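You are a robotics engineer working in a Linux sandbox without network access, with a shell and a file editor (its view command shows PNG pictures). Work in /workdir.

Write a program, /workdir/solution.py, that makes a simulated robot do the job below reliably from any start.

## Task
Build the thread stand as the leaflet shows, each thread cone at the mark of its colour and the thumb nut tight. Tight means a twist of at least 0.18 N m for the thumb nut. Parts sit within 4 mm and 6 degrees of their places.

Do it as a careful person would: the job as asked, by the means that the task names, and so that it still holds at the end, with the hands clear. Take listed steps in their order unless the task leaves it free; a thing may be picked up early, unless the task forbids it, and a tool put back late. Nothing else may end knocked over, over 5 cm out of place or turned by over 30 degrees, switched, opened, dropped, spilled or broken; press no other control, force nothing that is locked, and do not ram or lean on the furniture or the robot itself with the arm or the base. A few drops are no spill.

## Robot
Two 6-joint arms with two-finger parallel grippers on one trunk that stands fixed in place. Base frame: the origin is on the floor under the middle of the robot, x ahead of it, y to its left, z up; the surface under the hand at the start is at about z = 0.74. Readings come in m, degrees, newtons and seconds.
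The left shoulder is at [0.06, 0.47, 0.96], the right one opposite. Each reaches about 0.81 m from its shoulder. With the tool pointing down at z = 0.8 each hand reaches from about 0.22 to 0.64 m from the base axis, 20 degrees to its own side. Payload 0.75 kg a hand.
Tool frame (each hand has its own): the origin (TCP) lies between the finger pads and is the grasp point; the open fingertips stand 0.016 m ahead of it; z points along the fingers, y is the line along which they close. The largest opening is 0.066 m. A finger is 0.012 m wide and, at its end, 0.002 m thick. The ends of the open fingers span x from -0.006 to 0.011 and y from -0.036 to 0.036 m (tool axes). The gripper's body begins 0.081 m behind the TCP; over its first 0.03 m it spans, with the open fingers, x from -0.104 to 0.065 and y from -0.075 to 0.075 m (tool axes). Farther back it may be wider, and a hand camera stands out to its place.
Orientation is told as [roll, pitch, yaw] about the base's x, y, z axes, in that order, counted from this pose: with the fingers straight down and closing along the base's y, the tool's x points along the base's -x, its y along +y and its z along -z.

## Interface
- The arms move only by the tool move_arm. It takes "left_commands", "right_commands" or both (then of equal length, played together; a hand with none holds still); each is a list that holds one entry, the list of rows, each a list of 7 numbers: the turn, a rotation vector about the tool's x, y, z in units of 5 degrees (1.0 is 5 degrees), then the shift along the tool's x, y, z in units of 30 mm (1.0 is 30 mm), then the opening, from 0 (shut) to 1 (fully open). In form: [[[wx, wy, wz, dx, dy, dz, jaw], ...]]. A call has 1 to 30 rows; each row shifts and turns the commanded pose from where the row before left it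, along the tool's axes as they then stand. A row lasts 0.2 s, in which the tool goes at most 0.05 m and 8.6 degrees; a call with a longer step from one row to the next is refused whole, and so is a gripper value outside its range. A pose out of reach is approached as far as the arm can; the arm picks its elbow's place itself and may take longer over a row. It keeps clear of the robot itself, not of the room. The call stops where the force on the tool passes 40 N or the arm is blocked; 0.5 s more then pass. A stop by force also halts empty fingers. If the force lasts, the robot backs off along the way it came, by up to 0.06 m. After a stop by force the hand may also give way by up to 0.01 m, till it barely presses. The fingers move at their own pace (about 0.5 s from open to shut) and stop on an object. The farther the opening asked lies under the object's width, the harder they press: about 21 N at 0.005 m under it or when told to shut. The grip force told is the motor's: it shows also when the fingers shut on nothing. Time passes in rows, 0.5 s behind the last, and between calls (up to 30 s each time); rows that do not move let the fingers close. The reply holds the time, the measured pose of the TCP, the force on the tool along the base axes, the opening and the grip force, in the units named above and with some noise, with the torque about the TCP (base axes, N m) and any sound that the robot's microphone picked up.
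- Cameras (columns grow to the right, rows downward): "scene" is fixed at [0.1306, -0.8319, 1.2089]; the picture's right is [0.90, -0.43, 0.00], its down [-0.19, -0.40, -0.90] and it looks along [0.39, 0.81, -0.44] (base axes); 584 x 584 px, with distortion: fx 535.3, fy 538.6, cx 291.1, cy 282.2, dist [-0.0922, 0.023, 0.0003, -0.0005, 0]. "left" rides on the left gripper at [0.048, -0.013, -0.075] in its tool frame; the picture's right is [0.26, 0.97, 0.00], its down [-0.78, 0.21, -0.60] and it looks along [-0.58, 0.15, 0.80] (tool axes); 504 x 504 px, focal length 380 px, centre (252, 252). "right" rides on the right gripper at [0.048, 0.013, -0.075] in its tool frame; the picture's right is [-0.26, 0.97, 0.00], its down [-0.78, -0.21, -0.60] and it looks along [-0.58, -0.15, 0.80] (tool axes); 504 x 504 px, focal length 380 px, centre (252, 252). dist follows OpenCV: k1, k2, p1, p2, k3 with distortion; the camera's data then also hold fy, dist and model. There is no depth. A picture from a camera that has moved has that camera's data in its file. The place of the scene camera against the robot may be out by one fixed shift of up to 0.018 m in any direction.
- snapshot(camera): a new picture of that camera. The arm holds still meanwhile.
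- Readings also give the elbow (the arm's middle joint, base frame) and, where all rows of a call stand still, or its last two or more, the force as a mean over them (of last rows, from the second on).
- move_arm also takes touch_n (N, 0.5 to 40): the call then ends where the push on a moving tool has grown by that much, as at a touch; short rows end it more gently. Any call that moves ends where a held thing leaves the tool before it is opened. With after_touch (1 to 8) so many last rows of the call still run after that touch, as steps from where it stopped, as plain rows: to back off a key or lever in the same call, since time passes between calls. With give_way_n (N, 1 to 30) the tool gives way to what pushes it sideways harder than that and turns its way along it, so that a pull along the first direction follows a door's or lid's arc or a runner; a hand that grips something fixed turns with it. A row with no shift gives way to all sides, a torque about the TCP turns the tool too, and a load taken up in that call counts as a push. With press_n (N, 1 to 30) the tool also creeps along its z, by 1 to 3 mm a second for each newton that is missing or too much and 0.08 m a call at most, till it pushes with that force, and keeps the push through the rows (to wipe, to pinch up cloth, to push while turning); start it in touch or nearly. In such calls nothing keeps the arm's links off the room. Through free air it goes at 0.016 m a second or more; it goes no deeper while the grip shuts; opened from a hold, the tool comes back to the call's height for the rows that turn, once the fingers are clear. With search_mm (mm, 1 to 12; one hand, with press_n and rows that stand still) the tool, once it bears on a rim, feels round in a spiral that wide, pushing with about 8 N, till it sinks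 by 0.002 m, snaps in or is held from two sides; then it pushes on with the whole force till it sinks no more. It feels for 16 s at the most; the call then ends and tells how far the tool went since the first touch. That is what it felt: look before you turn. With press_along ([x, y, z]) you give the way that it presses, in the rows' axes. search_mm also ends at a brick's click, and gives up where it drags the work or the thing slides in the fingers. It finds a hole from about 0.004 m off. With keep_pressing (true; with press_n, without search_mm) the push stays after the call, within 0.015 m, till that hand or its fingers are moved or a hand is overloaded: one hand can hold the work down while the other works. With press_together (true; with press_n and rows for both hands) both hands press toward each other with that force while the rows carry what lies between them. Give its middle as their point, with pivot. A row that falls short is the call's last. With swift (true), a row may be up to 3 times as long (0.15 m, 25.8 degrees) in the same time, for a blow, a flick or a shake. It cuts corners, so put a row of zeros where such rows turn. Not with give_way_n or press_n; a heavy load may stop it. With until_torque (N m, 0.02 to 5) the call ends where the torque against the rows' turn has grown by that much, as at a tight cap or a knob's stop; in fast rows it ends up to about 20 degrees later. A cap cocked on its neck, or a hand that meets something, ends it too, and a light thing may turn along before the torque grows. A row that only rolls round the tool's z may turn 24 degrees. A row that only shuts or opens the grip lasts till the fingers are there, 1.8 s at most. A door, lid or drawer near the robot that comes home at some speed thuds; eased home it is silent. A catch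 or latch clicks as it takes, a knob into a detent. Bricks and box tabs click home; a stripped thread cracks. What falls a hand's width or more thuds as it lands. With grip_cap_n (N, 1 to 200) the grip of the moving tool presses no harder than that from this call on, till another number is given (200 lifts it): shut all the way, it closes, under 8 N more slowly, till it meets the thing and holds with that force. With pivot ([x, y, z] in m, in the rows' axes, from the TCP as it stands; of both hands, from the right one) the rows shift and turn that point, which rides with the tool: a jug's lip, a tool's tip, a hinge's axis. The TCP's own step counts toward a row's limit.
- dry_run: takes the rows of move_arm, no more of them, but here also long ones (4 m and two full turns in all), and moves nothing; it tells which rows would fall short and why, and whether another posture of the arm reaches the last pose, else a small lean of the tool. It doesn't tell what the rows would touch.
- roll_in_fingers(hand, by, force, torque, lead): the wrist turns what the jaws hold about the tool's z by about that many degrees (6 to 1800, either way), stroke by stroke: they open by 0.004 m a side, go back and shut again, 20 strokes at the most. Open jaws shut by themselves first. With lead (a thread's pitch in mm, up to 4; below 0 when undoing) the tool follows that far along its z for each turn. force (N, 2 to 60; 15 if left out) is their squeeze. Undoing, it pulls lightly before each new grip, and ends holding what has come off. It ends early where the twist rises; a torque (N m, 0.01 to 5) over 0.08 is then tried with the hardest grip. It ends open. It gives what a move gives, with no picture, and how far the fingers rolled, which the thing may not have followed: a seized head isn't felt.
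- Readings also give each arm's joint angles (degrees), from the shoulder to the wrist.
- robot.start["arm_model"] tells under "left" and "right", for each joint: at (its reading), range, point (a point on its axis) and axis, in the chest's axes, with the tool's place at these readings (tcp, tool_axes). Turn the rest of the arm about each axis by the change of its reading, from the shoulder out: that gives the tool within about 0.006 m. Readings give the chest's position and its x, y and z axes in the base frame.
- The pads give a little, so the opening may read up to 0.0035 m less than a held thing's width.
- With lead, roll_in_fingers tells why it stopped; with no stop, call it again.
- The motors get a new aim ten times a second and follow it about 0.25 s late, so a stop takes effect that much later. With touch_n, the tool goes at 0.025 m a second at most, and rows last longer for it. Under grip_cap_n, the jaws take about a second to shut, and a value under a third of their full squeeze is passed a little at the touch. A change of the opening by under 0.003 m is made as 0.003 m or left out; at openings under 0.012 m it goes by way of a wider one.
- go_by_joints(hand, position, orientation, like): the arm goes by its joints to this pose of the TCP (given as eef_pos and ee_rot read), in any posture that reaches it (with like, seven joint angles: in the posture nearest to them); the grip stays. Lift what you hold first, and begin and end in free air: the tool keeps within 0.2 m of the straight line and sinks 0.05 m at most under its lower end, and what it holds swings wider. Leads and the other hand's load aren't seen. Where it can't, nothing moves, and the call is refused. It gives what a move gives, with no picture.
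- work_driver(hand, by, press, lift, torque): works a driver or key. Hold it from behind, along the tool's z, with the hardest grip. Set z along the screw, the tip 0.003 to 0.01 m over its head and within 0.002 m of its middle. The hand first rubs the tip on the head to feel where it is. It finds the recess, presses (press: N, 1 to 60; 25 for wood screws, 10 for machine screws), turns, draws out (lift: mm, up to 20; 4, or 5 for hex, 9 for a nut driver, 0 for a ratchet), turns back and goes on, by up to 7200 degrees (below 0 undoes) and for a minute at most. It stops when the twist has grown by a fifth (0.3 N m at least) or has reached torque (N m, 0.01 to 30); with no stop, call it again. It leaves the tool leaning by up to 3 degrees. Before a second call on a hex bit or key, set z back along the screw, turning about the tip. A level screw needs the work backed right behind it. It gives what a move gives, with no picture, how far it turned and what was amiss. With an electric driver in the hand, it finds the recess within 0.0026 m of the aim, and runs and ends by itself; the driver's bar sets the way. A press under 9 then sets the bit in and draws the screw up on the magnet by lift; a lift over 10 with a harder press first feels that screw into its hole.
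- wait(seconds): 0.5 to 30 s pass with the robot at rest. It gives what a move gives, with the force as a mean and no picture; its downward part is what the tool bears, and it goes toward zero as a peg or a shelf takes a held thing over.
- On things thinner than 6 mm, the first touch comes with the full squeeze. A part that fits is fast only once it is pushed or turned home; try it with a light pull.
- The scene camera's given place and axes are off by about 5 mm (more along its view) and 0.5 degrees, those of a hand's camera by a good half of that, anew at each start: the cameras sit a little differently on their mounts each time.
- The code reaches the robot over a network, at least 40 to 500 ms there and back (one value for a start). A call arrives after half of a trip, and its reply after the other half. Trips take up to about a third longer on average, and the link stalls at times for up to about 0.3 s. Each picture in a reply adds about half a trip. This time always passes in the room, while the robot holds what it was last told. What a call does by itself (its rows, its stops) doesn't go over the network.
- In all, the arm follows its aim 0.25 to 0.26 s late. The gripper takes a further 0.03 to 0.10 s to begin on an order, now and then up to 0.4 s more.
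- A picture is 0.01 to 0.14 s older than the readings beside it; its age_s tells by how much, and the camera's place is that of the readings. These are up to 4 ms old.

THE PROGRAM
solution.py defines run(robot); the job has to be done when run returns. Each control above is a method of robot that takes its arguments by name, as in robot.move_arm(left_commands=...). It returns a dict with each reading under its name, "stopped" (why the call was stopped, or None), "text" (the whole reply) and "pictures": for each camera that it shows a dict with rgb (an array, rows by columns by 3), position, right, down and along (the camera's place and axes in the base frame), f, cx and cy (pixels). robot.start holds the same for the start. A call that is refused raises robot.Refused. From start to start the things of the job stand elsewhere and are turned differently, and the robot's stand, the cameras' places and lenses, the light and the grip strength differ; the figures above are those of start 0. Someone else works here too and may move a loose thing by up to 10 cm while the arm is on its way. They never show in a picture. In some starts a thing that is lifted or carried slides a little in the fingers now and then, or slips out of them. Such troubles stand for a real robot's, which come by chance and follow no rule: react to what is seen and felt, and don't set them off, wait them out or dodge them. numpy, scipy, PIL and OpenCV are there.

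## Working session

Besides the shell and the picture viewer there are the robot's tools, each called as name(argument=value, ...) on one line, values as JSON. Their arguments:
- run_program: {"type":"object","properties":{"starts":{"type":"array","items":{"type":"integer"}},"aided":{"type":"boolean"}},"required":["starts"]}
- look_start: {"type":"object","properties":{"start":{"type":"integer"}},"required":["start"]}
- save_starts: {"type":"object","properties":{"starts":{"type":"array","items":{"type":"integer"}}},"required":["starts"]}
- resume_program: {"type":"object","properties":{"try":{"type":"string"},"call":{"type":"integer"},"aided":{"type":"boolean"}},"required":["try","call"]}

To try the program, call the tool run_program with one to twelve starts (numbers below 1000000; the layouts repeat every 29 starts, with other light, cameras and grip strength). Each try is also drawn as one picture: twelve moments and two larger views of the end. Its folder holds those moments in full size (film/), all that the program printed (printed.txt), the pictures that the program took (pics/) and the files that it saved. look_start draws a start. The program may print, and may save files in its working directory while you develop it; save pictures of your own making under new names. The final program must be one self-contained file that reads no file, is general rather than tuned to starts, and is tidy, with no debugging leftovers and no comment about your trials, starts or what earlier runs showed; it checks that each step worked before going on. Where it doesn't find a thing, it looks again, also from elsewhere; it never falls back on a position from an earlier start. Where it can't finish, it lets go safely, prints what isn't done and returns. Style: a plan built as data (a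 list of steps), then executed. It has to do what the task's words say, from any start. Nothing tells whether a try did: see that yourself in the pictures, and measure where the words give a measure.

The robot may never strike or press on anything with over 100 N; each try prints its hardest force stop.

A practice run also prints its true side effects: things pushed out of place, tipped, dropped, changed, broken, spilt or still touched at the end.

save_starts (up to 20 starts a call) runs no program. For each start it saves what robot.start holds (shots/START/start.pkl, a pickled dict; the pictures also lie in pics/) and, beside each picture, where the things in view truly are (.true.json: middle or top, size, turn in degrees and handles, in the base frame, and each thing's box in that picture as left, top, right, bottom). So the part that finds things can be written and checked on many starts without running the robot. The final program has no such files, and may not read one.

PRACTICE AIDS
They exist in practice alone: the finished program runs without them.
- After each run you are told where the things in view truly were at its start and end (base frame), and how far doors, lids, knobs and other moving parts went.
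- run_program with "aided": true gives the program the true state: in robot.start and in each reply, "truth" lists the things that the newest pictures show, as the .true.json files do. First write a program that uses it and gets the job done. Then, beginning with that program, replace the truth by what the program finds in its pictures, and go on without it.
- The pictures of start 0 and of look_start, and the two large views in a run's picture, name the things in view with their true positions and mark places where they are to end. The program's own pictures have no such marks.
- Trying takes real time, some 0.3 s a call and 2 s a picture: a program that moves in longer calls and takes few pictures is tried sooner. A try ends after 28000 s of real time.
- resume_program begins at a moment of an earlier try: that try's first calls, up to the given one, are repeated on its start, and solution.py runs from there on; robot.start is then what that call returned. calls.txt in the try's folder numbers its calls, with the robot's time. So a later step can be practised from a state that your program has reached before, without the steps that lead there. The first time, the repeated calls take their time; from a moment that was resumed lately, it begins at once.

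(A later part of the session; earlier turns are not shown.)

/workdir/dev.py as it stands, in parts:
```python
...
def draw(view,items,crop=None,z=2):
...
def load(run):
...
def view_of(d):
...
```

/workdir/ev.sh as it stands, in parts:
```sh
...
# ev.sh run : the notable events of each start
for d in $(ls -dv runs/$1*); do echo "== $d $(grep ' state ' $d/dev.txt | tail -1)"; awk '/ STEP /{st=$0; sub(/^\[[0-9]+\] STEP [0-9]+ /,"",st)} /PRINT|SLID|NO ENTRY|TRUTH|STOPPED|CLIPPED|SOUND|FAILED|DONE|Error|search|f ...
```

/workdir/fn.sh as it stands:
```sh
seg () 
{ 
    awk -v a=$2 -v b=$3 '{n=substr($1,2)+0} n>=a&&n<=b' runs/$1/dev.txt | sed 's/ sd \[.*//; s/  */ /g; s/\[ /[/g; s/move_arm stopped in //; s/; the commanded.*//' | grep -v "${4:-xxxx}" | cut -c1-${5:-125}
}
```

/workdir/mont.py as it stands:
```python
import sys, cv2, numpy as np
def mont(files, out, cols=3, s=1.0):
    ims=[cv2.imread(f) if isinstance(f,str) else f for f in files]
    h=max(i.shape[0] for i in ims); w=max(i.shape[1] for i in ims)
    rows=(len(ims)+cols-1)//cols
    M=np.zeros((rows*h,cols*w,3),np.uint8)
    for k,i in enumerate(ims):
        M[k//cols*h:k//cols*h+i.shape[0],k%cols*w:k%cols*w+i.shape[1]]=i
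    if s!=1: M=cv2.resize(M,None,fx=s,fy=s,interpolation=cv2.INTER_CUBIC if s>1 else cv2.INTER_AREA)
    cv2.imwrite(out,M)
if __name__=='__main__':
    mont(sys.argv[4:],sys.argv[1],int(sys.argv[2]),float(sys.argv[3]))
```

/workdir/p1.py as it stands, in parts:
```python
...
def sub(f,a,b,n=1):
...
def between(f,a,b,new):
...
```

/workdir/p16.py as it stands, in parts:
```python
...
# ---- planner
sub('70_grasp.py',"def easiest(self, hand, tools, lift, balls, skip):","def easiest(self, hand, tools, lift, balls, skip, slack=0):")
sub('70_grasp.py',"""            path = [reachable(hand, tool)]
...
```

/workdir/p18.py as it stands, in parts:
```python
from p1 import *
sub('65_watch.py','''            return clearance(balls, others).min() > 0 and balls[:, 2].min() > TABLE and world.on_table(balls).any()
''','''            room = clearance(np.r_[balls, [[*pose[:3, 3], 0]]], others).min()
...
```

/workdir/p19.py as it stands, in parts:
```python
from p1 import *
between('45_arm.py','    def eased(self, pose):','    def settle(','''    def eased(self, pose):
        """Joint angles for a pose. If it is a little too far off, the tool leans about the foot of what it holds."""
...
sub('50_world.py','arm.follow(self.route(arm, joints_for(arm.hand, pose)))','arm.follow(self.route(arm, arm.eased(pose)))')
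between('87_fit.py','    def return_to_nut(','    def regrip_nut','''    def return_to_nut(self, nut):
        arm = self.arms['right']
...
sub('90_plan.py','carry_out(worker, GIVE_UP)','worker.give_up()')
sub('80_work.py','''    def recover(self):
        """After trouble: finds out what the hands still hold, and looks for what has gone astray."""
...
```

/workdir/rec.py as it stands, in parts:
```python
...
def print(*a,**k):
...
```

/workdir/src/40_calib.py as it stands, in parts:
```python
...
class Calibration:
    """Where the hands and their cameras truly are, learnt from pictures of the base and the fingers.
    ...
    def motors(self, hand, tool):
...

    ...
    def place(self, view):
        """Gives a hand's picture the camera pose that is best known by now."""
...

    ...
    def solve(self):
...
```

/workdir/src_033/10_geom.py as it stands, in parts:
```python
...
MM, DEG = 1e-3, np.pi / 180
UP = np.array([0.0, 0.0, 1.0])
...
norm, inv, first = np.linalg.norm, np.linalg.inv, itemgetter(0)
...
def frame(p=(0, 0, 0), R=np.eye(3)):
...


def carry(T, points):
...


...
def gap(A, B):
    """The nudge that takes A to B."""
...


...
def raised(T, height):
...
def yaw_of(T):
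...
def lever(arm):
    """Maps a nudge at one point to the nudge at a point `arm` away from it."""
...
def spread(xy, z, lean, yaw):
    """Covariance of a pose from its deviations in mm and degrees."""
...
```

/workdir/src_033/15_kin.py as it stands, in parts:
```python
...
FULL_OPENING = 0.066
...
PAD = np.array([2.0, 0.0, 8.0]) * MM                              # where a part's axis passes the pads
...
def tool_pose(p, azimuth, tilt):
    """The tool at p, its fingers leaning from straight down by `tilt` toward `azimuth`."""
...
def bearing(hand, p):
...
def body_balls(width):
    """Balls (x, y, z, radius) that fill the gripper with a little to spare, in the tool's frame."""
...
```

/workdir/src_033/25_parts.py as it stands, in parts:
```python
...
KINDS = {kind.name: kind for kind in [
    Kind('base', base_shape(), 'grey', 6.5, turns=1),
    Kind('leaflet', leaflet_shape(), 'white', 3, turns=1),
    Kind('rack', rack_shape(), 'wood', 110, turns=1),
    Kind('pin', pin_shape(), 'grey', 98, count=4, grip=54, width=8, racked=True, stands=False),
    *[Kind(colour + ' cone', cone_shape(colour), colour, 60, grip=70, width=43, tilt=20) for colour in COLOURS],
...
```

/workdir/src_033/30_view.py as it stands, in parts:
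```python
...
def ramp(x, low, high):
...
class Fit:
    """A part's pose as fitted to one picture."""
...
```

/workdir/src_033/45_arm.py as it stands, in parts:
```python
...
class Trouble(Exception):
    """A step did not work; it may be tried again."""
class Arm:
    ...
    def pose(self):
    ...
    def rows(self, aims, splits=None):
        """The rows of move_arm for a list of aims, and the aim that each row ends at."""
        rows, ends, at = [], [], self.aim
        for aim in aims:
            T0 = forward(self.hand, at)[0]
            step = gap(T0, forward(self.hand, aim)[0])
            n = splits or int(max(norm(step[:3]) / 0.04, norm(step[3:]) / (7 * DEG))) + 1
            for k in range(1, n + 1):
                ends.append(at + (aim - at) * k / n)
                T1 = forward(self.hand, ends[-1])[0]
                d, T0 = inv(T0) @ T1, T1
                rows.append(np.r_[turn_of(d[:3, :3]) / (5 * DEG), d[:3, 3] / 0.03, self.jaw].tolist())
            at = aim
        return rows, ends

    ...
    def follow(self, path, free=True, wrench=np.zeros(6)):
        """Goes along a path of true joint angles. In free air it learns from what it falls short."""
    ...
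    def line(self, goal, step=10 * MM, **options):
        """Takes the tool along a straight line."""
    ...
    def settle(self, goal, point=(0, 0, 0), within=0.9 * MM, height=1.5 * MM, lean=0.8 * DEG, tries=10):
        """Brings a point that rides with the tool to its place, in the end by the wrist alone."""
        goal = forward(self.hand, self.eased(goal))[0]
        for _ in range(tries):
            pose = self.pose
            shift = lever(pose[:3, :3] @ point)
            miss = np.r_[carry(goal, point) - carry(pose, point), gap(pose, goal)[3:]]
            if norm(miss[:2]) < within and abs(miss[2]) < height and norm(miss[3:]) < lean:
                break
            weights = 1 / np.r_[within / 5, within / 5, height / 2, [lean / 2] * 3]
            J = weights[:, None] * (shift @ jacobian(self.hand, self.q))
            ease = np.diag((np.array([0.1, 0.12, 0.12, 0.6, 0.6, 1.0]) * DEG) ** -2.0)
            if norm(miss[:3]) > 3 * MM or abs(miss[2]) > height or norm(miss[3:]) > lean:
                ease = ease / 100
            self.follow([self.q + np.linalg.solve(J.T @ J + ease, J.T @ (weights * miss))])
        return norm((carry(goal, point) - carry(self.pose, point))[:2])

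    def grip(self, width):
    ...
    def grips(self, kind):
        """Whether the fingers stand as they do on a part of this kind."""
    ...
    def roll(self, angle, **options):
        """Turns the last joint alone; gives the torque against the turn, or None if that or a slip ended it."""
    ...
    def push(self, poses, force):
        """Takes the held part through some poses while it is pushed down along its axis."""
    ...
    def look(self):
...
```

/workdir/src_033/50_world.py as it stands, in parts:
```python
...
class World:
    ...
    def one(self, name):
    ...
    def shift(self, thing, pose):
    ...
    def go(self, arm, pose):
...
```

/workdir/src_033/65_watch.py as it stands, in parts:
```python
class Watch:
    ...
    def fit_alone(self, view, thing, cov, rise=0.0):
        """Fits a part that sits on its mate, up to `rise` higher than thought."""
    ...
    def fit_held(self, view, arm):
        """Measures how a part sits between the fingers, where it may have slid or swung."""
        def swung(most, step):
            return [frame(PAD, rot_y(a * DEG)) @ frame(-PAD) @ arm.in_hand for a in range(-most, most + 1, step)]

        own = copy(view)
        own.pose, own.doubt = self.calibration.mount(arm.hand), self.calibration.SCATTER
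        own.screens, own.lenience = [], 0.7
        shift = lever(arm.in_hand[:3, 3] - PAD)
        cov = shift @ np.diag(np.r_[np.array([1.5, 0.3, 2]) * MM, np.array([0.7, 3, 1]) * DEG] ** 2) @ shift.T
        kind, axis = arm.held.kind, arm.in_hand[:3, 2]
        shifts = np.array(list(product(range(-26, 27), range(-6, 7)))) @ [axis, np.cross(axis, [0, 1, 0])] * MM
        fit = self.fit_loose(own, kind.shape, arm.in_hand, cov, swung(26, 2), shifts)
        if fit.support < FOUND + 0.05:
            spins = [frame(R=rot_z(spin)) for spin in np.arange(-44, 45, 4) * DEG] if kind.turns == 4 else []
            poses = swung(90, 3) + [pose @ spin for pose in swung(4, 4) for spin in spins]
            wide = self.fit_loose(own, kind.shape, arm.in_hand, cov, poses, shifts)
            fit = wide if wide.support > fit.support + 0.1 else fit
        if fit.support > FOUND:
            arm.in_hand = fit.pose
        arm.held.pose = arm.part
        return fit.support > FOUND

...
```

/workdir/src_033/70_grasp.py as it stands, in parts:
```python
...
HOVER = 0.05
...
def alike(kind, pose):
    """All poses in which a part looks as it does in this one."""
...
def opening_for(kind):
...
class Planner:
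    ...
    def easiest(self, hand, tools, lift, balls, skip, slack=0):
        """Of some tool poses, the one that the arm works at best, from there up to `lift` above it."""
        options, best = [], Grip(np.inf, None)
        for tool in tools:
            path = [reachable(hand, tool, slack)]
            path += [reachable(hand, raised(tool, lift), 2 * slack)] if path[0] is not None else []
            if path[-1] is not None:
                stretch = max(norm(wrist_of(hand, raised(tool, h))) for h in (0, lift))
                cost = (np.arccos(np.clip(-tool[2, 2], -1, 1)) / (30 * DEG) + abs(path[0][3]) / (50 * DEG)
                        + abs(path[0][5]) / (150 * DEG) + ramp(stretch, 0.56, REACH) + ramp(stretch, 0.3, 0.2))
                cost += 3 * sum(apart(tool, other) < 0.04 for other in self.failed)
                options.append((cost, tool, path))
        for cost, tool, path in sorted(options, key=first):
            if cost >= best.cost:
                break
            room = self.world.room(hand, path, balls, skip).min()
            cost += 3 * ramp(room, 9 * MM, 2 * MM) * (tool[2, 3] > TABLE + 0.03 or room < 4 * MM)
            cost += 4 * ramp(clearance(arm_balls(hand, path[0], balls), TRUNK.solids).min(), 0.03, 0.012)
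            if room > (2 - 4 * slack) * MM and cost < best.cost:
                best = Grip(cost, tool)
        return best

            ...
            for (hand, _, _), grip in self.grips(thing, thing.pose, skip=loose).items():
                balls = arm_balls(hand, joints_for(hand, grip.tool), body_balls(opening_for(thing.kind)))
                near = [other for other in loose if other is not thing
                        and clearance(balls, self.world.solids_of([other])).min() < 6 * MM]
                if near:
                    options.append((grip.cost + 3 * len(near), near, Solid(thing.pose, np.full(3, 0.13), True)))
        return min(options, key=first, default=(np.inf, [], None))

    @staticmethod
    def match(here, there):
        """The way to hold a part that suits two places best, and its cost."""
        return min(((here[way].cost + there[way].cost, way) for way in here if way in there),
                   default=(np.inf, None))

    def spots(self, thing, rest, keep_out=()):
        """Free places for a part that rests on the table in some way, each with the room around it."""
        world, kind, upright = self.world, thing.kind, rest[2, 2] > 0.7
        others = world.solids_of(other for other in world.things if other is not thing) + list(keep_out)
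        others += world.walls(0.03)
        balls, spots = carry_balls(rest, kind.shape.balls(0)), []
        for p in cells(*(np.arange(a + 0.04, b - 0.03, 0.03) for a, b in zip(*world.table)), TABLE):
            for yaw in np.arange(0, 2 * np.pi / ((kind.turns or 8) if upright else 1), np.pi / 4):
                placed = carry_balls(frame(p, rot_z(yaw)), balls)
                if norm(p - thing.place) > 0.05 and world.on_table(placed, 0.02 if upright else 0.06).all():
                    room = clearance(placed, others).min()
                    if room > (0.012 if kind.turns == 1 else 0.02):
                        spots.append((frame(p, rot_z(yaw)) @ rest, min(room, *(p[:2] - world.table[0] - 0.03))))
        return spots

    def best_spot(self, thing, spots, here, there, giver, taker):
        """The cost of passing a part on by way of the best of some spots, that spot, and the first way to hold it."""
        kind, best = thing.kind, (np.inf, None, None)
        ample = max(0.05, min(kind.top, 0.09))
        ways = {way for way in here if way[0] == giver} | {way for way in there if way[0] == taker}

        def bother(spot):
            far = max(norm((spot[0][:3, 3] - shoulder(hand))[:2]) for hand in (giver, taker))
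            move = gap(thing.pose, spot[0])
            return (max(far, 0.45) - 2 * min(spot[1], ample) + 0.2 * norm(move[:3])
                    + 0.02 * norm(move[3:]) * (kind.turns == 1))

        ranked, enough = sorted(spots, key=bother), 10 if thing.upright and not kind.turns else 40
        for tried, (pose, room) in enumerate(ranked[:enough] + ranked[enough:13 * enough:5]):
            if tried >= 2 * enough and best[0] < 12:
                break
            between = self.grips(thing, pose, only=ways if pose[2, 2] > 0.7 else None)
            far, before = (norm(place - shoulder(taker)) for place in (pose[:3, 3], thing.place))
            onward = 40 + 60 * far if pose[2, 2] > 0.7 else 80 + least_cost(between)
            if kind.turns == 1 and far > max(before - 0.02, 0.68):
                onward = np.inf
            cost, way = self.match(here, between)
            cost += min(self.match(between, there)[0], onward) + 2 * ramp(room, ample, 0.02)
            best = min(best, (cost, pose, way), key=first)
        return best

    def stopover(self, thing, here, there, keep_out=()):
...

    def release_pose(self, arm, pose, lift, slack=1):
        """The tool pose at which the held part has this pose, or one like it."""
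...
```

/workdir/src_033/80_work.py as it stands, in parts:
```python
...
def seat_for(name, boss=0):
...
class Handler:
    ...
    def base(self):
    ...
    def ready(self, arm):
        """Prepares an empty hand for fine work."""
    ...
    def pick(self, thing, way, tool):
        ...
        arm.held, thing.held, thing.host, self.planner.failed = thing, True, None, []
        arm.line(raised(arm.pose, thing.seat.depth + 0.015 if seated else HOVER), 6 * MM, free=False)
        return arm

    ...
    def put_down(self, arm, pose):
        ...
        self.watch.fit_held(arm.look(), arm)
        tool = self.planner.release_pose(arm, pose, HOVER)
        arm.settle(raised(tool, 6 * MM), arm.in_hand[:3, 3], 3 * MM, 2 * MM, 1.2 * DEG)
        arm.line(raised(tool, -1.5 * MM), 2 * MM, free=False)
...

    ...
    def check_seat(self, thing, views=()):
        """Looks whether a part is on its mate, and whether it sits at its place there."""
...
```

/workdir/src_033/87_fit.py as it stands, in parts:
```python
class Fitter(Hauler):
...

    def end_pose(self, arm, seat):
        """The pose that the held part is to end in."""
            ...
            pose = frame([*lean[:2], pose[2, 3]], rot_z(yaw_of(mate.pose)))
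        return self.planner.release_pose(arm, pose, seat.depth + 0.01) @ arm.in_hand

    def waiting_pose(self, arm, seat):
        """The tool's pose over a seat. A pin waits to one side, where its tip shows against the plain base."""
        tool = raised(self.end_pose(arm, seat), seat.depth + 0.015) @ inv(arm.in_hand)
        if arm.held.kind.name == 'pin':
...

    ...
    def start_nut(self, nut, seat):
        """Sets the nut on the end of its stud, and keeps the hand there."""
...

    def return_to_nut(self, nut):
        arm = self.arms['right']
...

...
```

```bash
cd /workdir; . ./fn.sh; seg 033_start20 253 258 | head -5; python - <<'EOF'
from dev import *
np.set_printoptions(precision=1)
D=load('033_start20')
for i in (54,55): d=D['views'][i]; print(d['motors']/DEG,d['tool'][:3,3]/MM,d['tool'][:3,2])
EOF
grep -h "robot's body" runs/0*/dev.txt | cut -c1-150 | head -20; seg 033_start20 615 668 "settle\|line short"; seg 033_start20 1015 1154 "line short" | head -90
```

```text
[254] state s4 t=705 real=605 cpu=90 mb=459
[254] STEP 4 pin 1
[254] pick pin right tilt 42 side 0 [683. -227. 745.2] q [26.5 53.4 63.3 -36.3 29.8 52.4]
[257] fit rack v53 True sup 0.83 n 242 [0.9 0.8 1. 0.1 -0.5 0. ]
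[ 50.5  30.8  98.4  33.8  10.6 -36.6] [405.6 -18.4 846.9] [ 0.3  0.6 -0.7]
[ 69.   41.7  77.  -46.6  65.1 107.5] [372.7 -33.  851.9] [ 0.6 -0.2 -0.7]
[382] CLIPPED ["right hand out of reach, approached as far as the arm can: row 3 (row 3: the arm would meet the robot's body; short by 0.003 m and 0.0
[394] CLIPPED ["right hand out of reach, approached as far as the arm can: row 3 (row 3: the arm would meet the robot's body; short by 0.005 m and 0.0
[399] CLIPPED ["right hand out of reach, approached as far as the arm can: row 2 (row 2: the arm would meet the robot's body; short by 0.008 m and 0.0
[268] CLIPPED ["right hand out of reach, approached as far as the arm can: row 8 (row 8: the arm would meet the robot's body; short by 0.009 m and 2.0
[138] CLIPPED ["left hand out of reach, approached as far as the arm can: row 18 (row 18: the arm would meet the robot's body; short by 0.009 m and 5.
[166] CLIPPED ["left hand out of reach, approached as far as the arm can: row 6 (row 6: the arm would meet the robot's body; short by 0.006 m and 4.0 
[177] CLIPPED ["left hand out of reach, approached as far as the arm can: row 11 (row 11: the arm would meet the robot's body; short by 0.007 m and 2.
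[187] CLIPPED ["left hand out of reach, approached as far as the arm can: row 18 (row 18: the arm would meet the robot's body; short by 0.006 m and 3.
[617] held v106 True sup 0.72 n 55 [-0.2 0. -0.2] [-0.2 -0.2 0.1] 
[617] inserted at 0.6
[622] fit base v107 True sup 0.77 n 638 [-0.2 0.3 0.1 0.1 0. -0.1]
[622] alone holder v107 True sup 0.80 n 62 [0.9 -1. 0.5 -0.2 -0.2 -0.1]
[622] state s16 t=1519 real=1179 cpu=132 mb=459
[622] STEP 16 cone 4
[622] pick green cone left tilt 35 side 0 [689.2 440.3 739.6] q [0.1 45.2 74.4 -19. 27.7 29.6]
[625] fit green cone v108 True sup 0.90 n 104 [0.3 -0.1 0. -0. 0.1 -0.4]
[635] width 37.7 in hand [41.8 0.1 64.7]
[635] put down at [562. -18. 740.]
[638] held v109 False sup 0.47 n 64 [11.4 0.5 18.9] [-0.2 -0.2 0.3] 
[653] fit green cone v110 False sup 0.22 n 34 [0.3 1.3 -0.6 -0. 0. -3.9]
[653] trouble in put_down : the green cone is not where it was put
[653] PRINT cone 4: the green cone is not where it was put
[653] search green cone [573.8 -27.8 770.4]
[657] found at [564.8 -19.3 739.9] [0. 0. 1.]
[657] pick green cone right tilt 28 side 0 [564.8 -19.3 739.9] q [41.1 59.6 43.2 3.1 49.4 -6.4]
[660] fit green cone v112 True sup 0.92 n 117 [-0.6 -0.2 0.3 0. 0. 3.5]
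[668] width 43.1 in hand [35.2 0.3 69.8]
[668] put down at [562. -288. 740.]
[1016] alone thumb nut v163 True sup 0.75 n 64 [-1.1 0.1 0.1 -0. 0. -0. ]
[1017] settle 1 calls miss 0.5 [0.3 -0.4 0.7 0.3 -0.3 -0.1]
[1019] roll 230 0.14
[1022] alone thumb nut v164 True sup 0.78 n 66 [-0.8 0.1 0.1 -0. 0. -0. ]
[1026] settle 4 calls miss 0.7 [0.6 0.3 1.3 0.3 -0.3 -0.1]
[1028] roll 230 0.16
[1031] alone thumb nut v165 True sup 0.72 n 60 [-0.2 -0.1 -0.1 -0. -0. -0. ]
[1034] settle 3 calls miss 0.7 [0.1 0.7 0.3 -0.1 0.1 -0. ]
[1036] STOPPED row 18 (right hand): the torque grew by the amount asked
[1036] roll 230 None
[1038] STOPPED row 1 (right hand): the held thing left the tool
[1038] roll 7 None
[1039] roll 7 0.1
[1040] roll 7 0.09
[1041] roll 7 0.1
[1042] roll 7 0.09
[1043] roll 7 0.1
[1044] roll 7 0.12
[1045] roll 7 0.1
[1046] roll 7 0.1
[1047] roll 7 0.14
[1048] roll 7 0.13
[1049] roll 7 0.06
[1053] alone thumb nut v166 True sup 0.63 n 53 [-0. 0.2 0.6 0. -0. 0. ]
[1057] settle 4 calls miss 0.4 [0.2 0.5 -7.7 -0.7 1. -0. ]
[1059] STOPPED row 6 (right hand): the held thing left the tool
[1059] roll 230 None
[1061] roll 7 0.1
[1062] roll 7 0.1
[1063] roll 7 0.09
[1064] roll 7 0.1
[1065] roll 7 0.11
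[1066] roll 7 0.08
[1067] roll 7 0.08
[1068] roll 7 0.1
[1069] roll 7 0.14
[1070] roll 7 0.14
[1071] roll 7 0.1
[1072] roll 7 0.06
[1076] alone thumb nut v167 True sup 0.85 n 65 [-0.1 -0.3 0.5 0. -0. -0. ]
[1080] settle 4 calls miss 1.2 [-1.1 0.4 -3.2 0.1 0.1 0.2]
[1082] STOPPED row 3 (right hand): the torque grew by the amount asked
[1082] roll 230 None
[1084] roll 7 0.4
[1085] roll 7 0.2
[1086] roll 7 0.32
[1087] roll 7 0.07
[1088] STOPPED row 1 (right hand): the held thing left the tool
[1088] roll 7 None
[1089] roll 7 0.13
[1090] roll 7 0.1
[1091] roll 7 0.11
[1092] roll 7 0.11
[1093] roll 7 0.13
[1094] roll 7 0.12
[1095] roll 7 0.13
[1099] alone thumb nut v168 True sup 0.80 n 58 [-1.2 -1.6 0.1 0. -0. -0.1]
[1103] settle 4 calls miss 1.1 [-1.1 0.3 2.3 0.3 -0.3 0.2]
[1105] STOPPED row 3 (right hand): the torque grew by the amount asked
[1105] roll 230 None
[1107] roll 7 0.42
[1108] roll 7 0.19
[1109] roll 7 0.33
[1110] roll 7 0.35
[1111] roll 7 0.24
[1112] roll 7 0.16
[1113] roll 7 0.11
[1114] STOPPED row 1 (right hand): the held thing left the tool
[1114] roll 7 None
[1115] roll 7 0.12
[1116] roll 7 0.09
[1117] roll 7 0.1
[1118] roll 7 0.12
[1122] alone thumb nut v169 False sup 0.20 n 12 [-1.4 0.6 1.4 -0. -0. 0. ]
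[1125] PRINT thumb nut: the thumb nut is not on its stud
[1127] fit base v170 True sup 0.77 n 192 [0. 0.5 -1.2 0.2 -0. -0.1]
[1127] alone thumb nut v170 True sup 0.93 n 65 [-2.3 0. 2.2 0.2 -0.4 -0. ]
[1129] settle 0 calls miss 1.8 [1.7 -0.3 -0.1 0.6 -0.6 0.2]
[1133] alone thumb nut v171 True sup 0.69 n 59 [0.5 0.2 0.7 0. 0. 0. ]
[1136] settle 3 calls miss 0.6 [-0.5 -0.2 -0.7 -0.2 0.4 -0.1]
[1138] STOPPED row 3 (right hand): the torque grew by the amount asked
[1138] roll 230 None
[1140] roll 7 0.43
[1141] roll 7 0.31
[1142] roll 7 0.23
[1143] roll 7 0.28
[1144] roll 7 0.4
[1145] roll 7 0.38
[1146] roll 7 0.31
[1147] roll 7 0.25
```

```bash
cd /workdir; grep -n "STOPPED\|CLIPPED" runs/033_start20/dev.txt | cut -c1-260; grep -h -A3 "torque grew" runs/033_start{9,26,13,17,21,23,25,0}/dev.txt | sed 's/move_arm stopped in//; s/(right hand).*\[/[/' | cut -c1-100 | head -60; python - <<'EOF'
from dev import *
np.set_printoptions(precision=1)
D=load('033_start20')
for i in range(160,172): d=D['views'][i]; print(i,d['call'],d['motors']/DEG,d['tool'][:3,3]/MM,d['width'])
for r in (20,13,23):
  for s in (5,8,12,16,20,22,23,24):
    S=pickle.load(open(f'runs/033_start{r}/state_s{s}.pkl','rb')); print(r,s,*[a[1]/DEG for a in S['arms'].values()])
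EOF
```

```text
130:[268] CLIPPED ["right hand out of reach, approached as far as the arm can: row 8 (row 8: the arm would meet the robot's body; short by 0.009 m and 2.0 degrees)"]
697:[1036] STOPPED move_arm stopped in row 18 (right hand): the torque grew by the amount asked; the commanded pose is now the measured one [ 455.4 -124.5  992.6]
699:[1038] STOPPED move_arm stopped in row 1 (right hand): the held thing left the tool; the commanded pose is now the measured one [ 453.6 -124.2  994.5]
714:[1059] STOPPED move_arm stopped in row 6 (right hand): the held thing left the tool; the commanded pose is now the measured one [ 473.  -137.3  997.8]
730:[1082] STOPPED move_arm stopped in row 3 (right hand): the torque grew by the amount asked; the commanded pose is now the measured one [ 465.4 -126.8  992.7]
736:[1088] STOPPED move_arm stopped in row 1 (right hand): the held thing left the tool; the commanded pose is now the measured one [ 474.4 -137.3  992.9]
747:[1105] STOPPED move_arm stopped in row 3 (right hand): the torque grew by the amount asked; the commanded pose is now the measured one [ 458.7 -126.8  986.7]
756:[1114] STOPPED move_arm stopped in row 1 (right hand): the held thing left the tool; the commanded pose is now the measured one [ 446.5 -111.   988. ]
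771:[1138] STOPPED move_arm stopped in row 3 (right hand): the torque grew by the amount asked; the commanded pose is now the measured one [ 462.1 -126.9  990.8]
[823] STOPPED  row 13 [335.9 -24.3 990.3]
[823]   roll 230 None
[825]   roll 7 0.42
[826]   roll 7 0.38
--
[838] STOPPED  row 14 [336.2 -19.7 989.6]
[838]   roll 230 None
[840]   roll 7 0.5
[841]   roll 7 0.61
--
[961] STOPPED  row 14 [424.4 -85.4 989.8]
[961]   roll 230 None
[963]   roll 7 0.44
[964]   roll 7 0.44
--
[839] STOPPED  row 13 [337.3 -22.5 987.6]
[839]   roll 230 None
[841]   roll 7 0.56
[842]   roll 7 0.43
--
[927] STOPPED  row 11 [335.8 -19.3 989. ]
[927]   roll 230 None
[929]   roll 7 0.3
[930]   roll 7 0.42
--
[953] STOPPED  row 13 [432.  -93.2 993.1]
[953]   roll 230 None
[955]   roll 7 0.54
[956]   roll 7 0.56
--
[839] STOPPED  row 15 [335.8 -19.5 987. ]
[839]   roll 230 None
[841]   roll 7 0.56
[842]   roll 7 0.57
--
[846] STOPPED  row 13 [334.6 -20.4 990.2]
[846]   roll 230 None
[848]   roll 7 0.36
[849]   roll 7 0.28
160 997 [  40.4   37.6   46.6    0.4   94.7 -149.4] [ 465.  -126.4  991.6] 0.0442
161 1002 [  40.4   37.6   46.5    0.3   95.  -149.2] [ 464.4 -127.3  992.1] 0.044
162 1007 [  40.4   37.5   46.5    0.3   95.2 -149.7] [ 464.2 -127.8  993.2] 0.0442
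163 1016 [  40.3   37.9   46.3    1.    95.  -149.4] [ 464.2 -126.1  990.3] 0.0435
164 1022 [  40.4   37.6   46.7    0.6   95.3 -149.1] [ 463. -128.  991.] 0.0438
165 1031 [  40.3   36.9   47.9    1.1   94.9 -149.7] [ 460.5 -128.9  991.3] 0.0444
166 1053 [  40.9   36.2   49.1    1.3   95.  -149.7] [ 453.1 -127.2  991.6] 0.0445
167 1076 [  39.2   36.6   46.7    0.4   94.5 -149.7] [ 472.5 -135.8 1000.5] 0.0442
168 1099 [  38.7   37.8   45.9    0.4   94.9 -149.7] [ 476.2 -138.3  993.7] 0.0444
169 1122 [  42.5   36.6   48.8    2.1   94.  -149.5] [ 444.9 -111.3  989.4] 0.0447
170 1127 [40.5  9.6 84.9  0.1 60.5  4.1] [ 434.3 -152.7 1039. ] 0.0659
171 1133 [  40.4   37.6   47.7    0.9   94.9 -149.8] [ 461.1 -128.5  985.4] 0.044
20 5 [-0.1 -0.   0.4  0.1 -0.3  0. ] [-0.1 -0.1 -0.3 -0.1  0.2  0.1]
20 8 [-0.1 -0.   0.4  0.1 -0.3  0. ] [-0.  -0.1 -0.1 -0.1 -0.1  0.1]
20 12 [-0.1 -0.   0.4  0.1 -0.3  0. ] [ 0.  -0.   0.  -0.  -0.2  0.1]
20 16 [-0.  -0.7  0.6  0.2 -0.5  0.1] [ 0.2 -0.3  0.4 -0.  -0.3  0.3]
20 20 [-0.1 -0.5  0.4  0.1 -0.3  0.1] [-0.2 -0.1 -0.1 -0.1  0.2  0.1]
20 22 [ 0.2 -0.4  0.5 -0.  -0.1  0.3] [-0.  -0.3 -0.3  0.4  0.4  0.1]
20 23 [ 0.2 -0.4  0.5 -0.  -0.1  0.3] [-0.1 -0.  -0.4  0.1  0.3 -0.1]
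20 24 [ 0.2 -0.4  0.5 -0.  -0.1  0.3] [ 0.  -0.1 -0.3 -0.   0.1  0. ]
13 5 [ 0.3  0.   0.2 -0.1 -0.1  0.1] [ 0.1 -0.1 -0.5  0.2  0.   0.1]
13 8 [ 0.3  0.   0.2 -0.1 -0.1  0.1] [ 0.1 -0.1 -0.1  0.1  0.1  0.2]
13 12 [ 0.3  0.   0.2 -0.1 -0.1  0.1] [-0.1 -0.1  0.   0.1 -0.2  0.1]
13 16 [-0.1 -0.2 -0.2 -0.  -0.2 -0.2] [ 0.1  0.1 -0.2 -0.1  0.   0.5]
13 20 [ 0.  -0.1 -0.2 -0.   0.  -0. ] [-0.2 -0.1  0.1  0.3 -0.1 -0. ]
13 22 [-0.1 -0.1  0.1 -0.1  0.1  0. ] [-0.1 -0.2 -0.3 -0.   0.1 -0. ]
13 23 [-0.1 -0.1  0.1 -0.1  0.1  0. ] [ 0.1 -0.6  0.8  0.4 -0.4  0.1]
13 24 [-0.1 -0.1  0.1 -0.1  0.1  0. ] [-0.  -0.3  0.7  0.3 -0.3  0. ]
23 5 [ 0.3 -0.1  0.1 -0.1 -0.   0.3] [-0.  -0.3 -0.  -0.1  0.  -0.1]
23 8 [ 0.3 -0.1  0.1 -0.1 -0.   0.3] [ 0.  -0.2  0.   0.1 -0.1 -0.2]
23 12 [ 0.3 -0.1  0.1 -0.1 -0.   0.3] [-0.1 -0.2  0.1 -0.3  0.1  0.3]
23 16 [-0.1 -0.4 -0.1  0.1 -0.  -0.4] [ 0.1 -0.1  0.1 -0.   0.   0.4]
23 20 [ 0.1 -0.2 -0.1 -0.2 -0.  -0.1] [-0.1  0.1  0.   0.  -0.   0.2]
23 22 [ 0.2 -0.1  0.  -0.2  0.2  0. ] [-0.  -0.1 -0.1  0.2  0.2  0. ]
23 23 [ 0.2 -0.1  0.  -0.2  0.2  0. ] [-0.   0.  -0.1 -0.1 -0.2  0.1]
23 24 [ 0.2 -0.1  0.  -0.2  0.2  0. ] [ 0.  -0.  -0.   0.1 -0.2  0.2]
```

```bash
cd /workdir; cat > t49.py <<'EOF'
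from dev import *
D=load('033_start20'); d=D['views'][109]; v=view_of(d); v.pose,v.doubt=d['mount'],Calibration.SCATTER; v.lenience=.7
k=KINDS['green cone']; ims=[]
for dz in (0,-22,-28,-32,-36):
    T=d['in_hand']@frame(UP*dz*MM); shift=lever(T[:3,3]-PAD); cov=shift@np.diag(np.r_[np.array([1.5,.3,2])*MM,np.array([.7,3,1])*DEG]**2)@shift.T
    f=Fit(v,k.shape,T,cov,reaches=(7,5,3,2,1.5)); print(dz,f.support,f.count,gap(d['in_hand'],f.pose)/np.r_[[MM]*3,[DEG]*3],carry(inv(f.pose),PAD)/MM,d['width'])
    ims.append(draw(v,[(k.shape,f.pose)],z=1))
cv2.imwrite('v/a.png',np.hstack([ims[0],ims[1],ims[3]]))
EOF
python t49.py; grep -h "width" runs/033*/dev.txt | awk '$3>35 && $3<50{print $3}' | sort -n | tr '\n' ' '; . ./fn.sh; seg 033_start20 626 653
```

```text
0 0.2136101114999295 22.54688435797801 [-2.295 -0.519  2.607  0.048 -0.32  -0.044] [-2.772  1.204 70.105] 0.0377
-22 0.4656283333491541 62.69705003375478 [10.82   0.993 19.175 -0.239 -0.521  0.342] [-1.386  0.005 91.204] 0.0377
-28 0.4662568800373871 61.734342441143625 [16.82   0.498 22.739 -0.143  0.011  0.211] [ 0.631 -0.243 97.549] 0.0377
-32 0.8682565950782105 113.90821877770159 [18.519  0.428 24.193 -0.177 -0.205  0.257] [ 1.576 -0.315 99.71 ] 0.0377
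-36 0.44652822919759344 58.813134391842596 [23.108 -0.075 26.026 -0.016  0.792  0.066] [  2.477  -0.465 103.896] 0.0377
37.7 40.8 41.0 41.0 41.1 41.3 41.3 41.3 41.3 41.4 41.5 41.8 41.8 41.8 41.9 41.9 42.0 42.0 42.0 42.2 42.2 42.3 42.3 42.3 42.3 42.3 42.3 42.4 42.4 42.5 42.5 42.6 42.6 42.6 42.6 42.6 42.6 42.6 42.6 42.6 42.6 42.6 42.6 42.7 42.7 42.7 42.7 42.7 42.7 42.8 42.8 42.8 42.8 42.9 42.9 42.9 42.9 42.9 42.9 43.0 43.0 43.1 43.1 43.1 43.1 43.1 43.2 [627] settle 2 calls miss 1.3 [-0.7 1. -3.8 0.1 0.6 0.1]
[628] line short [0.1 -0.5 1.2 -0.1 0.1 -0. ] F [2.9 -0.7 3.5]
[633] settle 5 calls miss 0.3 [-0.1 -0.3 0.7 0.1 0.1 0.1]
[635] line short [3.3 -0.8 6.4 -0.2 -0.8 -0.1] F [-1. -0.1 -5.9]
[635] width 37.7 in hand [41.8 0.1 64.7]
[635] put down at [562. -18. 740.]
[638] held v109 False sup 0.47 n 64 [11.4 0.5 18.9] [-0.2 -0.2 0.3] 
[648] settle 10 calls miss 10.6 [-5.8 3.2 -23.7 2. 2.2 -0.3]
[649] line short [-8.2 6.6 -31.6 2.4 2.7 -0. ] F [-8.6 6. 18.1]
[651] line short [5.5 -3.9 22.7 -1.5 -1.8 -0.1] F [3.1 -3. -6. ]
[653] fit green cone v110 False sup 0.22 n 34 [0.3 1.3 -0.6 -0. 0. -3.9]
[653] trouble in put_down : the green cone is not where it was put
[653] PRINT cone 4: the green cone is not where it was put
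[653] search green cone [573.8 -27.8 770.4]
```

View /workdir/v/a.png

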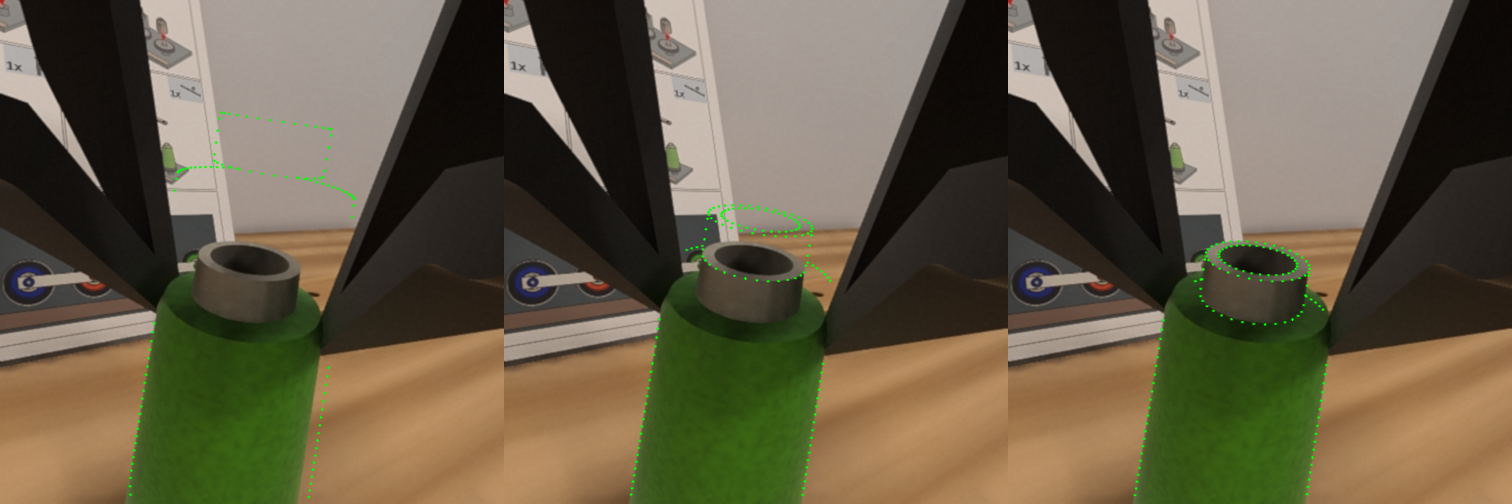

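```bash
cd /workdir; cat > p22.py <<'EOF'
from p1 import *
sub('45_arm.py','''            n = splits or int(max(norm(step[:3]) / 0.04, norm(step[3:]) / (7 * DEG))) + 1
''','''            n = splits or int(max(norm(step[:3]) / 0.04, max(norm(step[3:]), *abs(aim - at) / 1.5) / (7 * DEG))) + 1
''')
sub('45_arm.py','''            self.follow([self.q + np.linalg.solve(J.T @ J + ease, J.T @ (weights * miss))])
''','''            step = np.linalg.solve(J.T @ J + ease, J.T @ (weights * miss))
            if abs(step).max() < 12 * DEG:
                self.follow([self.q + step])
            else:
                self.line(goal)
''')
between('70_grasp.py','    def release_pose(',None,'''    def release_pose(self, arm, pose, lift, slack=1, there=False):
        """The tool pose at which the held part has this pose, or one like it. An arm that is there stays as it is."""
        kind = arm.held.kind
        tools = [turned @ inv(arm.in_hand) for turned in alike(kind, pose)]
        tools = [tool for tool in tools if pose[2, 2] > 0.7 or abs(tool[2, 1]) < 0.13]
        tools.sort(key=lambda tool: norm(gap(arm.pose, tool)[3:]))
        for options in (tools[:1], tools[:3]) if there else (tools,):
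            tool = self.easiest(arm.hand, options, lift, body_balls(opening_for(kind)), [arm.held], slack).tool
            if tool is not None:
                return tool
        raise Trouble(f'the {kind.name} cannot be brought to its place as it is held')
''')
sub('70_grasp.py','''ramp(stretch, 0.3, 0.2))
''','''ramp(stretch, 0.3, 0.2)
                        + ramp(path[0][4], 22 * DEG, 12 * DEG))
''')
sub('80_work.py','''        tool = self.planner.release_pose(arm, pose, HOVER)
''','''        tool = self.planner.release_pose(arm, pose, HOVER, there=True)
''')
sub('80_work.py','''        arm.line(raised(arm.pose, thing.seat.depth + 0.015 if seated else HOVER), 6 * MM, free=False)
''','''        width = arm.width
        arm.line(raised(arm.pose, thing.seat.depth + 0.015 if seated else HOVER), 6 * MM, free=False)
        if abs(arm.width - width) > 1.5 * MM:
            watch.fit_held(arm.look(), arm)
''')
sub('87_fit.py','def end_pose(self, arm, seat):','def end_pose(self, arm, seat, there=True):')
sub('87_fit.py','self.planner.release_pose(arm, pose, seat.depth + 0.01) @','self.planner.release_pose(arm, pose, seat.depth + 0.01, there=there) @')
sub('87_fit.py','raised(self.end_pose(arm, seat), seat.depth + 0.015)','raised(self.end_pose(arm, seat, there=False), seat.depth + 0.015)')
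sub('65_watch.py','product(range(-26, 27), range(-6, 7))','product(range(-42 if kind.top > 0.09 else -26, 27), range(-6, 7))')
between('87_fit.py','    def return_to_nut(',None,'''    @staticmethod
    def tool_on_nut(nut, azimuth):
        return tool_pose(carry(nut.pose, UP * (nut.kind.grip * MM + PAD[2] + MM)), azimuth, 0)

    def return_to_nut(self, nut):
        arm = self.arms['right']
        tool = self.tool_on_nut(nut, bearing(arm.hand, nut.place))
        self.ready(arm)
        self.world.go(arm, raised(tool, 0.025))
        arm.settle(raised(tool, 0.02), PAD * UP, 2 * MM, 3 * MM, 1.5 * DEG)
        arm.line(raised(tool, 3 * MM), 4 * MM)
        return arm

    @staticmethod
    def leave_nut(arm, nut):
        arm.grip(opening_for(nut.kind))
        arm.line(raised(arm.pose, 0.025), 5 * MM, free=False)
        arm.grip(FULL_OPENING)

    def regrip_nut(self, arm, nut):
        """Opens, swings the wrist back, measures the nut and grips it again."""
        arm.grip(opening_for(nut.kind))
        arm.roll(-150 * DEG - arm.aim[5])
        if not self.watch.fit_alone(arm.look(), nut, spread(1.5, 2, 0.5, 0.1)):
            nut.lost, nut.host = True, None
            raise Trouble('the thumb nut is not on its stud')
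        tool = self.tool_on_nut(nut, yaw_of(arm.pose))
        arm.settle(tool, PAD * UP, 1.0 * MM, 1.0 * MM, 1.2 * DEG, 5)
        if norm(gap(arm.pose, tool)[:3]) > 4 * MM:
            raise Trouble('the fingers do not come to rest around the thumb nut')
        arm.in_hand = inv(arm.pose) @ nut.pose
        arm.grip(0)
        if not arm.grips(nut.kind):
            raise Trouble('the fingers missed the thumb nut')

    @staticmethod
    def on_nut(arm, nut):
        return arm.grips(nut.kind) and norm(gap(arm.part, nut.pose)[:2]) < 7 * MM

    def tighten(self, arm, nut, running):
        """Turns on in small steps until the twist is ample or the fingers roll off; gives each step's twist."""
        twists = []
        arm.follow([arm.q], free=False)
        while len(twists) < 12 and np.sum(np.array(twists) > 1.6 * self.TIGHT) < 2 and self.on_nut(arm, nut):
            twists.append((arm.roll(7 * DEG) or 0) - running)
        arm.roll(arm.motors[5] - arm.aim[5])
        return twists

    def screw_on(self, name):
        """Runs the nut down stroke by stroke, and tightens it. A twist counts once it was felt twice."""
        seat, nut = seat_for(name), self.world.one(name)
        arm = self.return_to_nut(nut) if nut.host else self.start_nut(nut, seat)
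        running, twists = [], [0.0, 0.0]
        try:
            for _ in range(24):
                self.regrip_nut(arm, nut)
                height = nut.place[2] - (self.base.pose @ seat.pose)[2, 3]
                if height > self.NUT_CAUGHT - 1.5 * MM:
                    arm.push([arm.part] * 2, [2, 4])
                torque = arm.roll(230 * DEG, until_torque=0.2)
                nut.pose = raised(nut.pose, -0.6 * MM)
                if torque is not None and height > 2 * MM:
                    running.append(torque)
                if height < (4.5 * MM if torque is None else 0.5 * MM):
                    twists = sorted(twists + self.tighten(arm, nut, np.median(running or [0.12])))
                    if twists[-2] > 1.2 * self.TIGHT:
                        break
                if not self.on_nut(arm, nut):
                    self.leave_nut(arm, nut)
                    arm = self.return_to_nut(nut)
        finally:
            self.leave_nut(arm, nut)
        self.check_seat(nut, [arm.look()])
        if twists[-2] < self.TIGHT or not nut.fitted:
            raise Trouble('the thumb nut is not tight')
        print(f'The thumb nut took a twist of about {twists[-2]:.2f} N m.')
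''')
EOF
python p22.py; python t48.py | grep "start8\|start3 "; . ./fn.sh;  seg 033_start13 592 700 "settle\|line short"; seg 033_start25 660 680 "settle\|line short"; grep -h "alone thumb\|roll\|PRINT" runs/033_start{0,21}/dev.txt | tail -58 | cut -c1-80 | awk '/roll/{printf "%s ",$NF; next}{print}'
```

```text
033_start8 4 [ 1.1 -0.1 -5.4] 0.03 | 5 [-6.1 -1.2 10.6] 0.06 | min sup 0.59 1.7s
027_start3 5 [ 1.4 -1.1  4.1] 0.02 | 5 [ 2.5  1.  -0.1] 0.67 | min sup 0.67 1.6s
[592] TRUTH green cone held [487. 322. 761.] off [-44.8 -16.8 -152.1] tilt 94 yaw 145.0
[592] STOPPED row 9 (left hand): the held thing left the tool
[592] SOUND heard: thud
[592] trouble in follow : the left arm was stopped: stopped in row 9 (left hand): the held thing left the tool
[592] trouble in put_down : the left arm was stopped: stopped in row 9 (left hand): the held thing left the tool
[592] PRINT cone 4: the left arm was stopped: stopped in row 9 (left hand): the held thing left the tool
[596] search green cone [530.8 339. 858. ]
[600] found at [524.9 362.7 770.5] [-0.7 -0.7 -0.1]
[600] pick red cone left tilt 0 side 0 [400.4 359.1 740.6] q [-18. 17.3 117.2 -0. 45.5 -3.8]
[601] TRUTH green cone [487. 322. 761.] off [2.6 -3.8 -5. ] tilt 94 yaw 145.0
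[603] fit red cone v112 True sup 0.76 n 132 [0. -0. 0. 0. -0. 0.2]
[608] width 41.3 in hand [2.9 0.1 77.4]
[608] put down at [402. 148. 740.]
[610] held v113 True sup 0.73 n 109 [-0. -0.2 -0.3] [-0.1 -0. 0. ] 
[616] fit red cone v114 True sup 0.78 n 136 [0.6 0.4 0.1 -0.2 -0.6 1.5]
[616] pick green cone left tilt 42 side 0 [524.9 362.7 770.5] q [-42.5 40.9 108.5 72.7 56.1 37.6]
[620] fit green cone v115 True sup 0.67 n 106 [-0.5 -0.4 -1.2 0. -0. -0. ]
[625] width 43.1 in hand [48.6 -0. 60. ]
[625] put down at [522. -62. 740.]
[628] held v116 True sup 0.74 n 84 [-1.5 -0.2 1.2] [-0.1 -0.3 0.2] 
[634] fit green cone v117 True sup 0.82 n 111 [1. 0.5 0.4 0.4 -0.1 2.2]
[634] pick green cone right tilt 20 side 0 [522.5 -63.7 740.4] q [40.5 49.1 61.4 3. 49.6 -8.1]
[638] fit green cone v118 True sup 0.91 n 130 [0.1 -0.7 -0.3 -0.1 0. 2.6]
[643] width 41.8 in hand [26.7 0.1 74.2]
[645] held v119 True sup 0.71 n 112 [0.7 0.1 -0.8] [0.2 -0.4 -0.1] 
[645] fit base v119 True sup 0.75 n 392 [-0.2 -0.4 0.5 -0.2 -0.2 -0.4]
[653] held v120 True sup 0.74 n 115 [0.1 0.1 -0.1] [0. 0.9 -0.1] 
[653] inserted at -0.2
[658] fit base v121 True sup 0.81 n 508 [-0.1 -0.1 0.1 -0.1 0.1 -0.1]
[658] alone green cone v121 True sup 0.96 n 130 [-0.2 0.4 -0.2 0.1 0.8 0. ]
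[658] state s17 t=1364 real=1220 cpu=173 mb=472
[658] STEP 17 cone 3
[658] pick red cone left tilt 28 side 0 [399.8 150.1 740.6] q [-43.3 22. 115.4 0. 14.6 -0. ]
[662] fit red cone v122 True sup 0.94 n 124 [0. 0. 0. 0. 0. 0.7]
[667] width 41.5 in hand [34.2 0.3 69.3]
[667] put down at [522. -2. 740.]
[669] held v123 True sup 0.74 n 109 [0.6 -0.3 -0. ] [0. -0. 0.1] 
[675] fit red cone v124 True sup 0.87 n 130 [1.1 0.2 0.2 -0.4 -0.5 -0.8]
[675] pick red cone right tilt 28 side 0 [520.9 -0.5 740.5] q [45.7 53.8 54.5 -0.9 43.7 1.8]
[679] fit red cone v125 True sup 0.92 n 118 [0.1 -0.8 -0.4 -0.1 0. -2.1]
[684] width 43.2 in hand [34.8 -0.1 70.6]
[684] put down at [492. -302. 740.]
[687] held v126 True sup 0.73 n 108 [0.6 0.1 -1.2] [-0.1 -0.5 0.1] 
[693] fit red cone v127 True sup 0.88 n 133 [-0.7 0.3 -0.5 -0.1 0.3 -2.9]
[693] pick red cone right tilt 0 side 0 [492.2 -301.2 740. ] q [21.4 33. 89.5 -0. 57.5 -5.8]
[696] fit red cone v128 True sup 0.81 n 140 [-0.1 -0. 0.3 -0. -0. -2.2]
[662] fit rack v119 True sup 0.76 n 233 [0. 0.2 -0.6 0. 0.1 -0.1]
[667] STOPPED row 9 (right hand): the held thing left the tool
[667] trouble in follow : the right arm was stopped: stopped in row 9 (right hand): the held thing left the tool
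[667] trouble in line : the right arm was stopped: stopped in row 9 (right hand): the held thing left the tool
[667] trouble in pick : the right arm was stopped: stopped in row 9 (right hand): the held thing left the tool
[667] PRINT upper mast: the right arm was stopped: stopped in row 9 (right hand): the held thing left the tool
[671] search upper mast [493.1 -313.6 790.6]
[673] found at [493.9 -312.5 745. ] [0. -0. 1.]
[673] pick upper mast right tilt 0 side 0 [493.9 -312.5 745. ] q [19.7 28.7 87.6 0.3 64.1 13. ]
[676] fit rack v121 True sup 0.73 n 230 [-1.3 -0.8 -0.1 -0.3 0.1 -0.7]
[760]   alone thumb nut v132 True sup 0.74 n 62 [ 1.4  0.2  1.9 -0.  -0.   0. ]
0.14 [769]   alone thumb nut v133 True sup 0.73 n 64 [-2.   0.1  0.3 -0.  -0.  -0. ]
0.12 [778]   alone thumb nut v134 True sup 0.75 n 66 [-0.1 -0.2 -0.1  0.  -0.  -0. ]
0.1 [788]   alone thumb nut v135 True sup 0.73 n 63 [ 0.  -0.6 -0.2 -0.   0.  -0. ]
0.08 [798]   alone thumb nut v136 True sup 0.79 n 70 [ 1.5  0.2 -0.3 -0.1  0.   0. ]
0.11 [807]   alone thumb nut v137 True sup 0.79 n 69 [-1.6  0.4  0.3 -0.   0.   0. ]
0.12 [814]   alone thumb nut v138 True sup 0.82 n 71 [ 0.6 -0.5 -0.2  0.   0.  -0. ]
0.11 [823]   alone thumb nut v139 True sup 0.80 n 68 [-0.3  0.1  0.2 -0.  -0.   0. ]
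0.12 [831]   alone thumb nut v140 True sup 0.80 n 69 [-0.3  0.2 -0.1 -0.   0.   0. ]
0.13 [840]   alone thumb nut v141 True sup 0.84 n 73 [ 0.  -0.2  0.1  0.   0.  -0. ]
None 0.36 0.28 0.25 0.35 0.18 0.21 0.45 0.57 [860]   alone thumb nut v142 True sup 0.91 n 71 [-2.3 -0.5  0.4 -0.  -0.  -0.1]
[860] PRINT The thumb nut took a twist of about 0.33 N m.
[643] PRINT cone 3: the left arm was stopped: stopped in row 6 (left hand): the 
[842]   alone thumb nut v137 True sup 0.66 n 54 [ 0.3  0.1  1.1 -0.  -0.   0. ]
0.12 [852]   alone thumb nut v138 True sup 0.70 n 60 [ 0.6  0.2 -0.3 -0.  -0.   0. ]
0.14 [859]   alone thumb nut v139 True sup 0.69 n 61 [ 1.5 -0.2  0.2 -0.   0.  -0. ]
0.14 [868]   alone thumb nut v140 True sup 0.67 n 57 [-0.2 -0.2  0.1 -0.   0.  -0. ]
0.15 [878]   alone thumb nut v141 True sup 0.67 n 59 [-0.7  0.3  0.1 -0.   0.   0. ]
0.1 [888]   alone thumb nut v142 True sup 0.66 n 55 [-0.5 -0.3 -0.3  0.  -0.  -0. ]
0.09 [898]   alone thumb nut v143 True sup 0.75 n 57 [-0.8  0.4  0.1  0.   0.   0. ]
0.15 [906]   alone thumb nut v144 True sup 0.74 n 63 [ 0.8  0.  -0.1  0.  -0.   0. ]
0.09 [915]   alone thumb nut v145 True sup 0.72 n 61 [-0.7 -0.3 -0.  -0.   0.  -0. ]
0.12 [922]   alone thumb nut v146 True sup 0.75 n 64 [ 0.1 -0.1  0.1 -0.  -0.  -0. ]
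None 0.3 0.42 0.24 0.31 0.43 [938]   alone thumb nut v147 True sup 0.79 n 66 [-1.9  0.   1.1 -0.  -0.1 -0. ]
[938] PRINT The thumb nut took a twist of about 0.30 N m.
```

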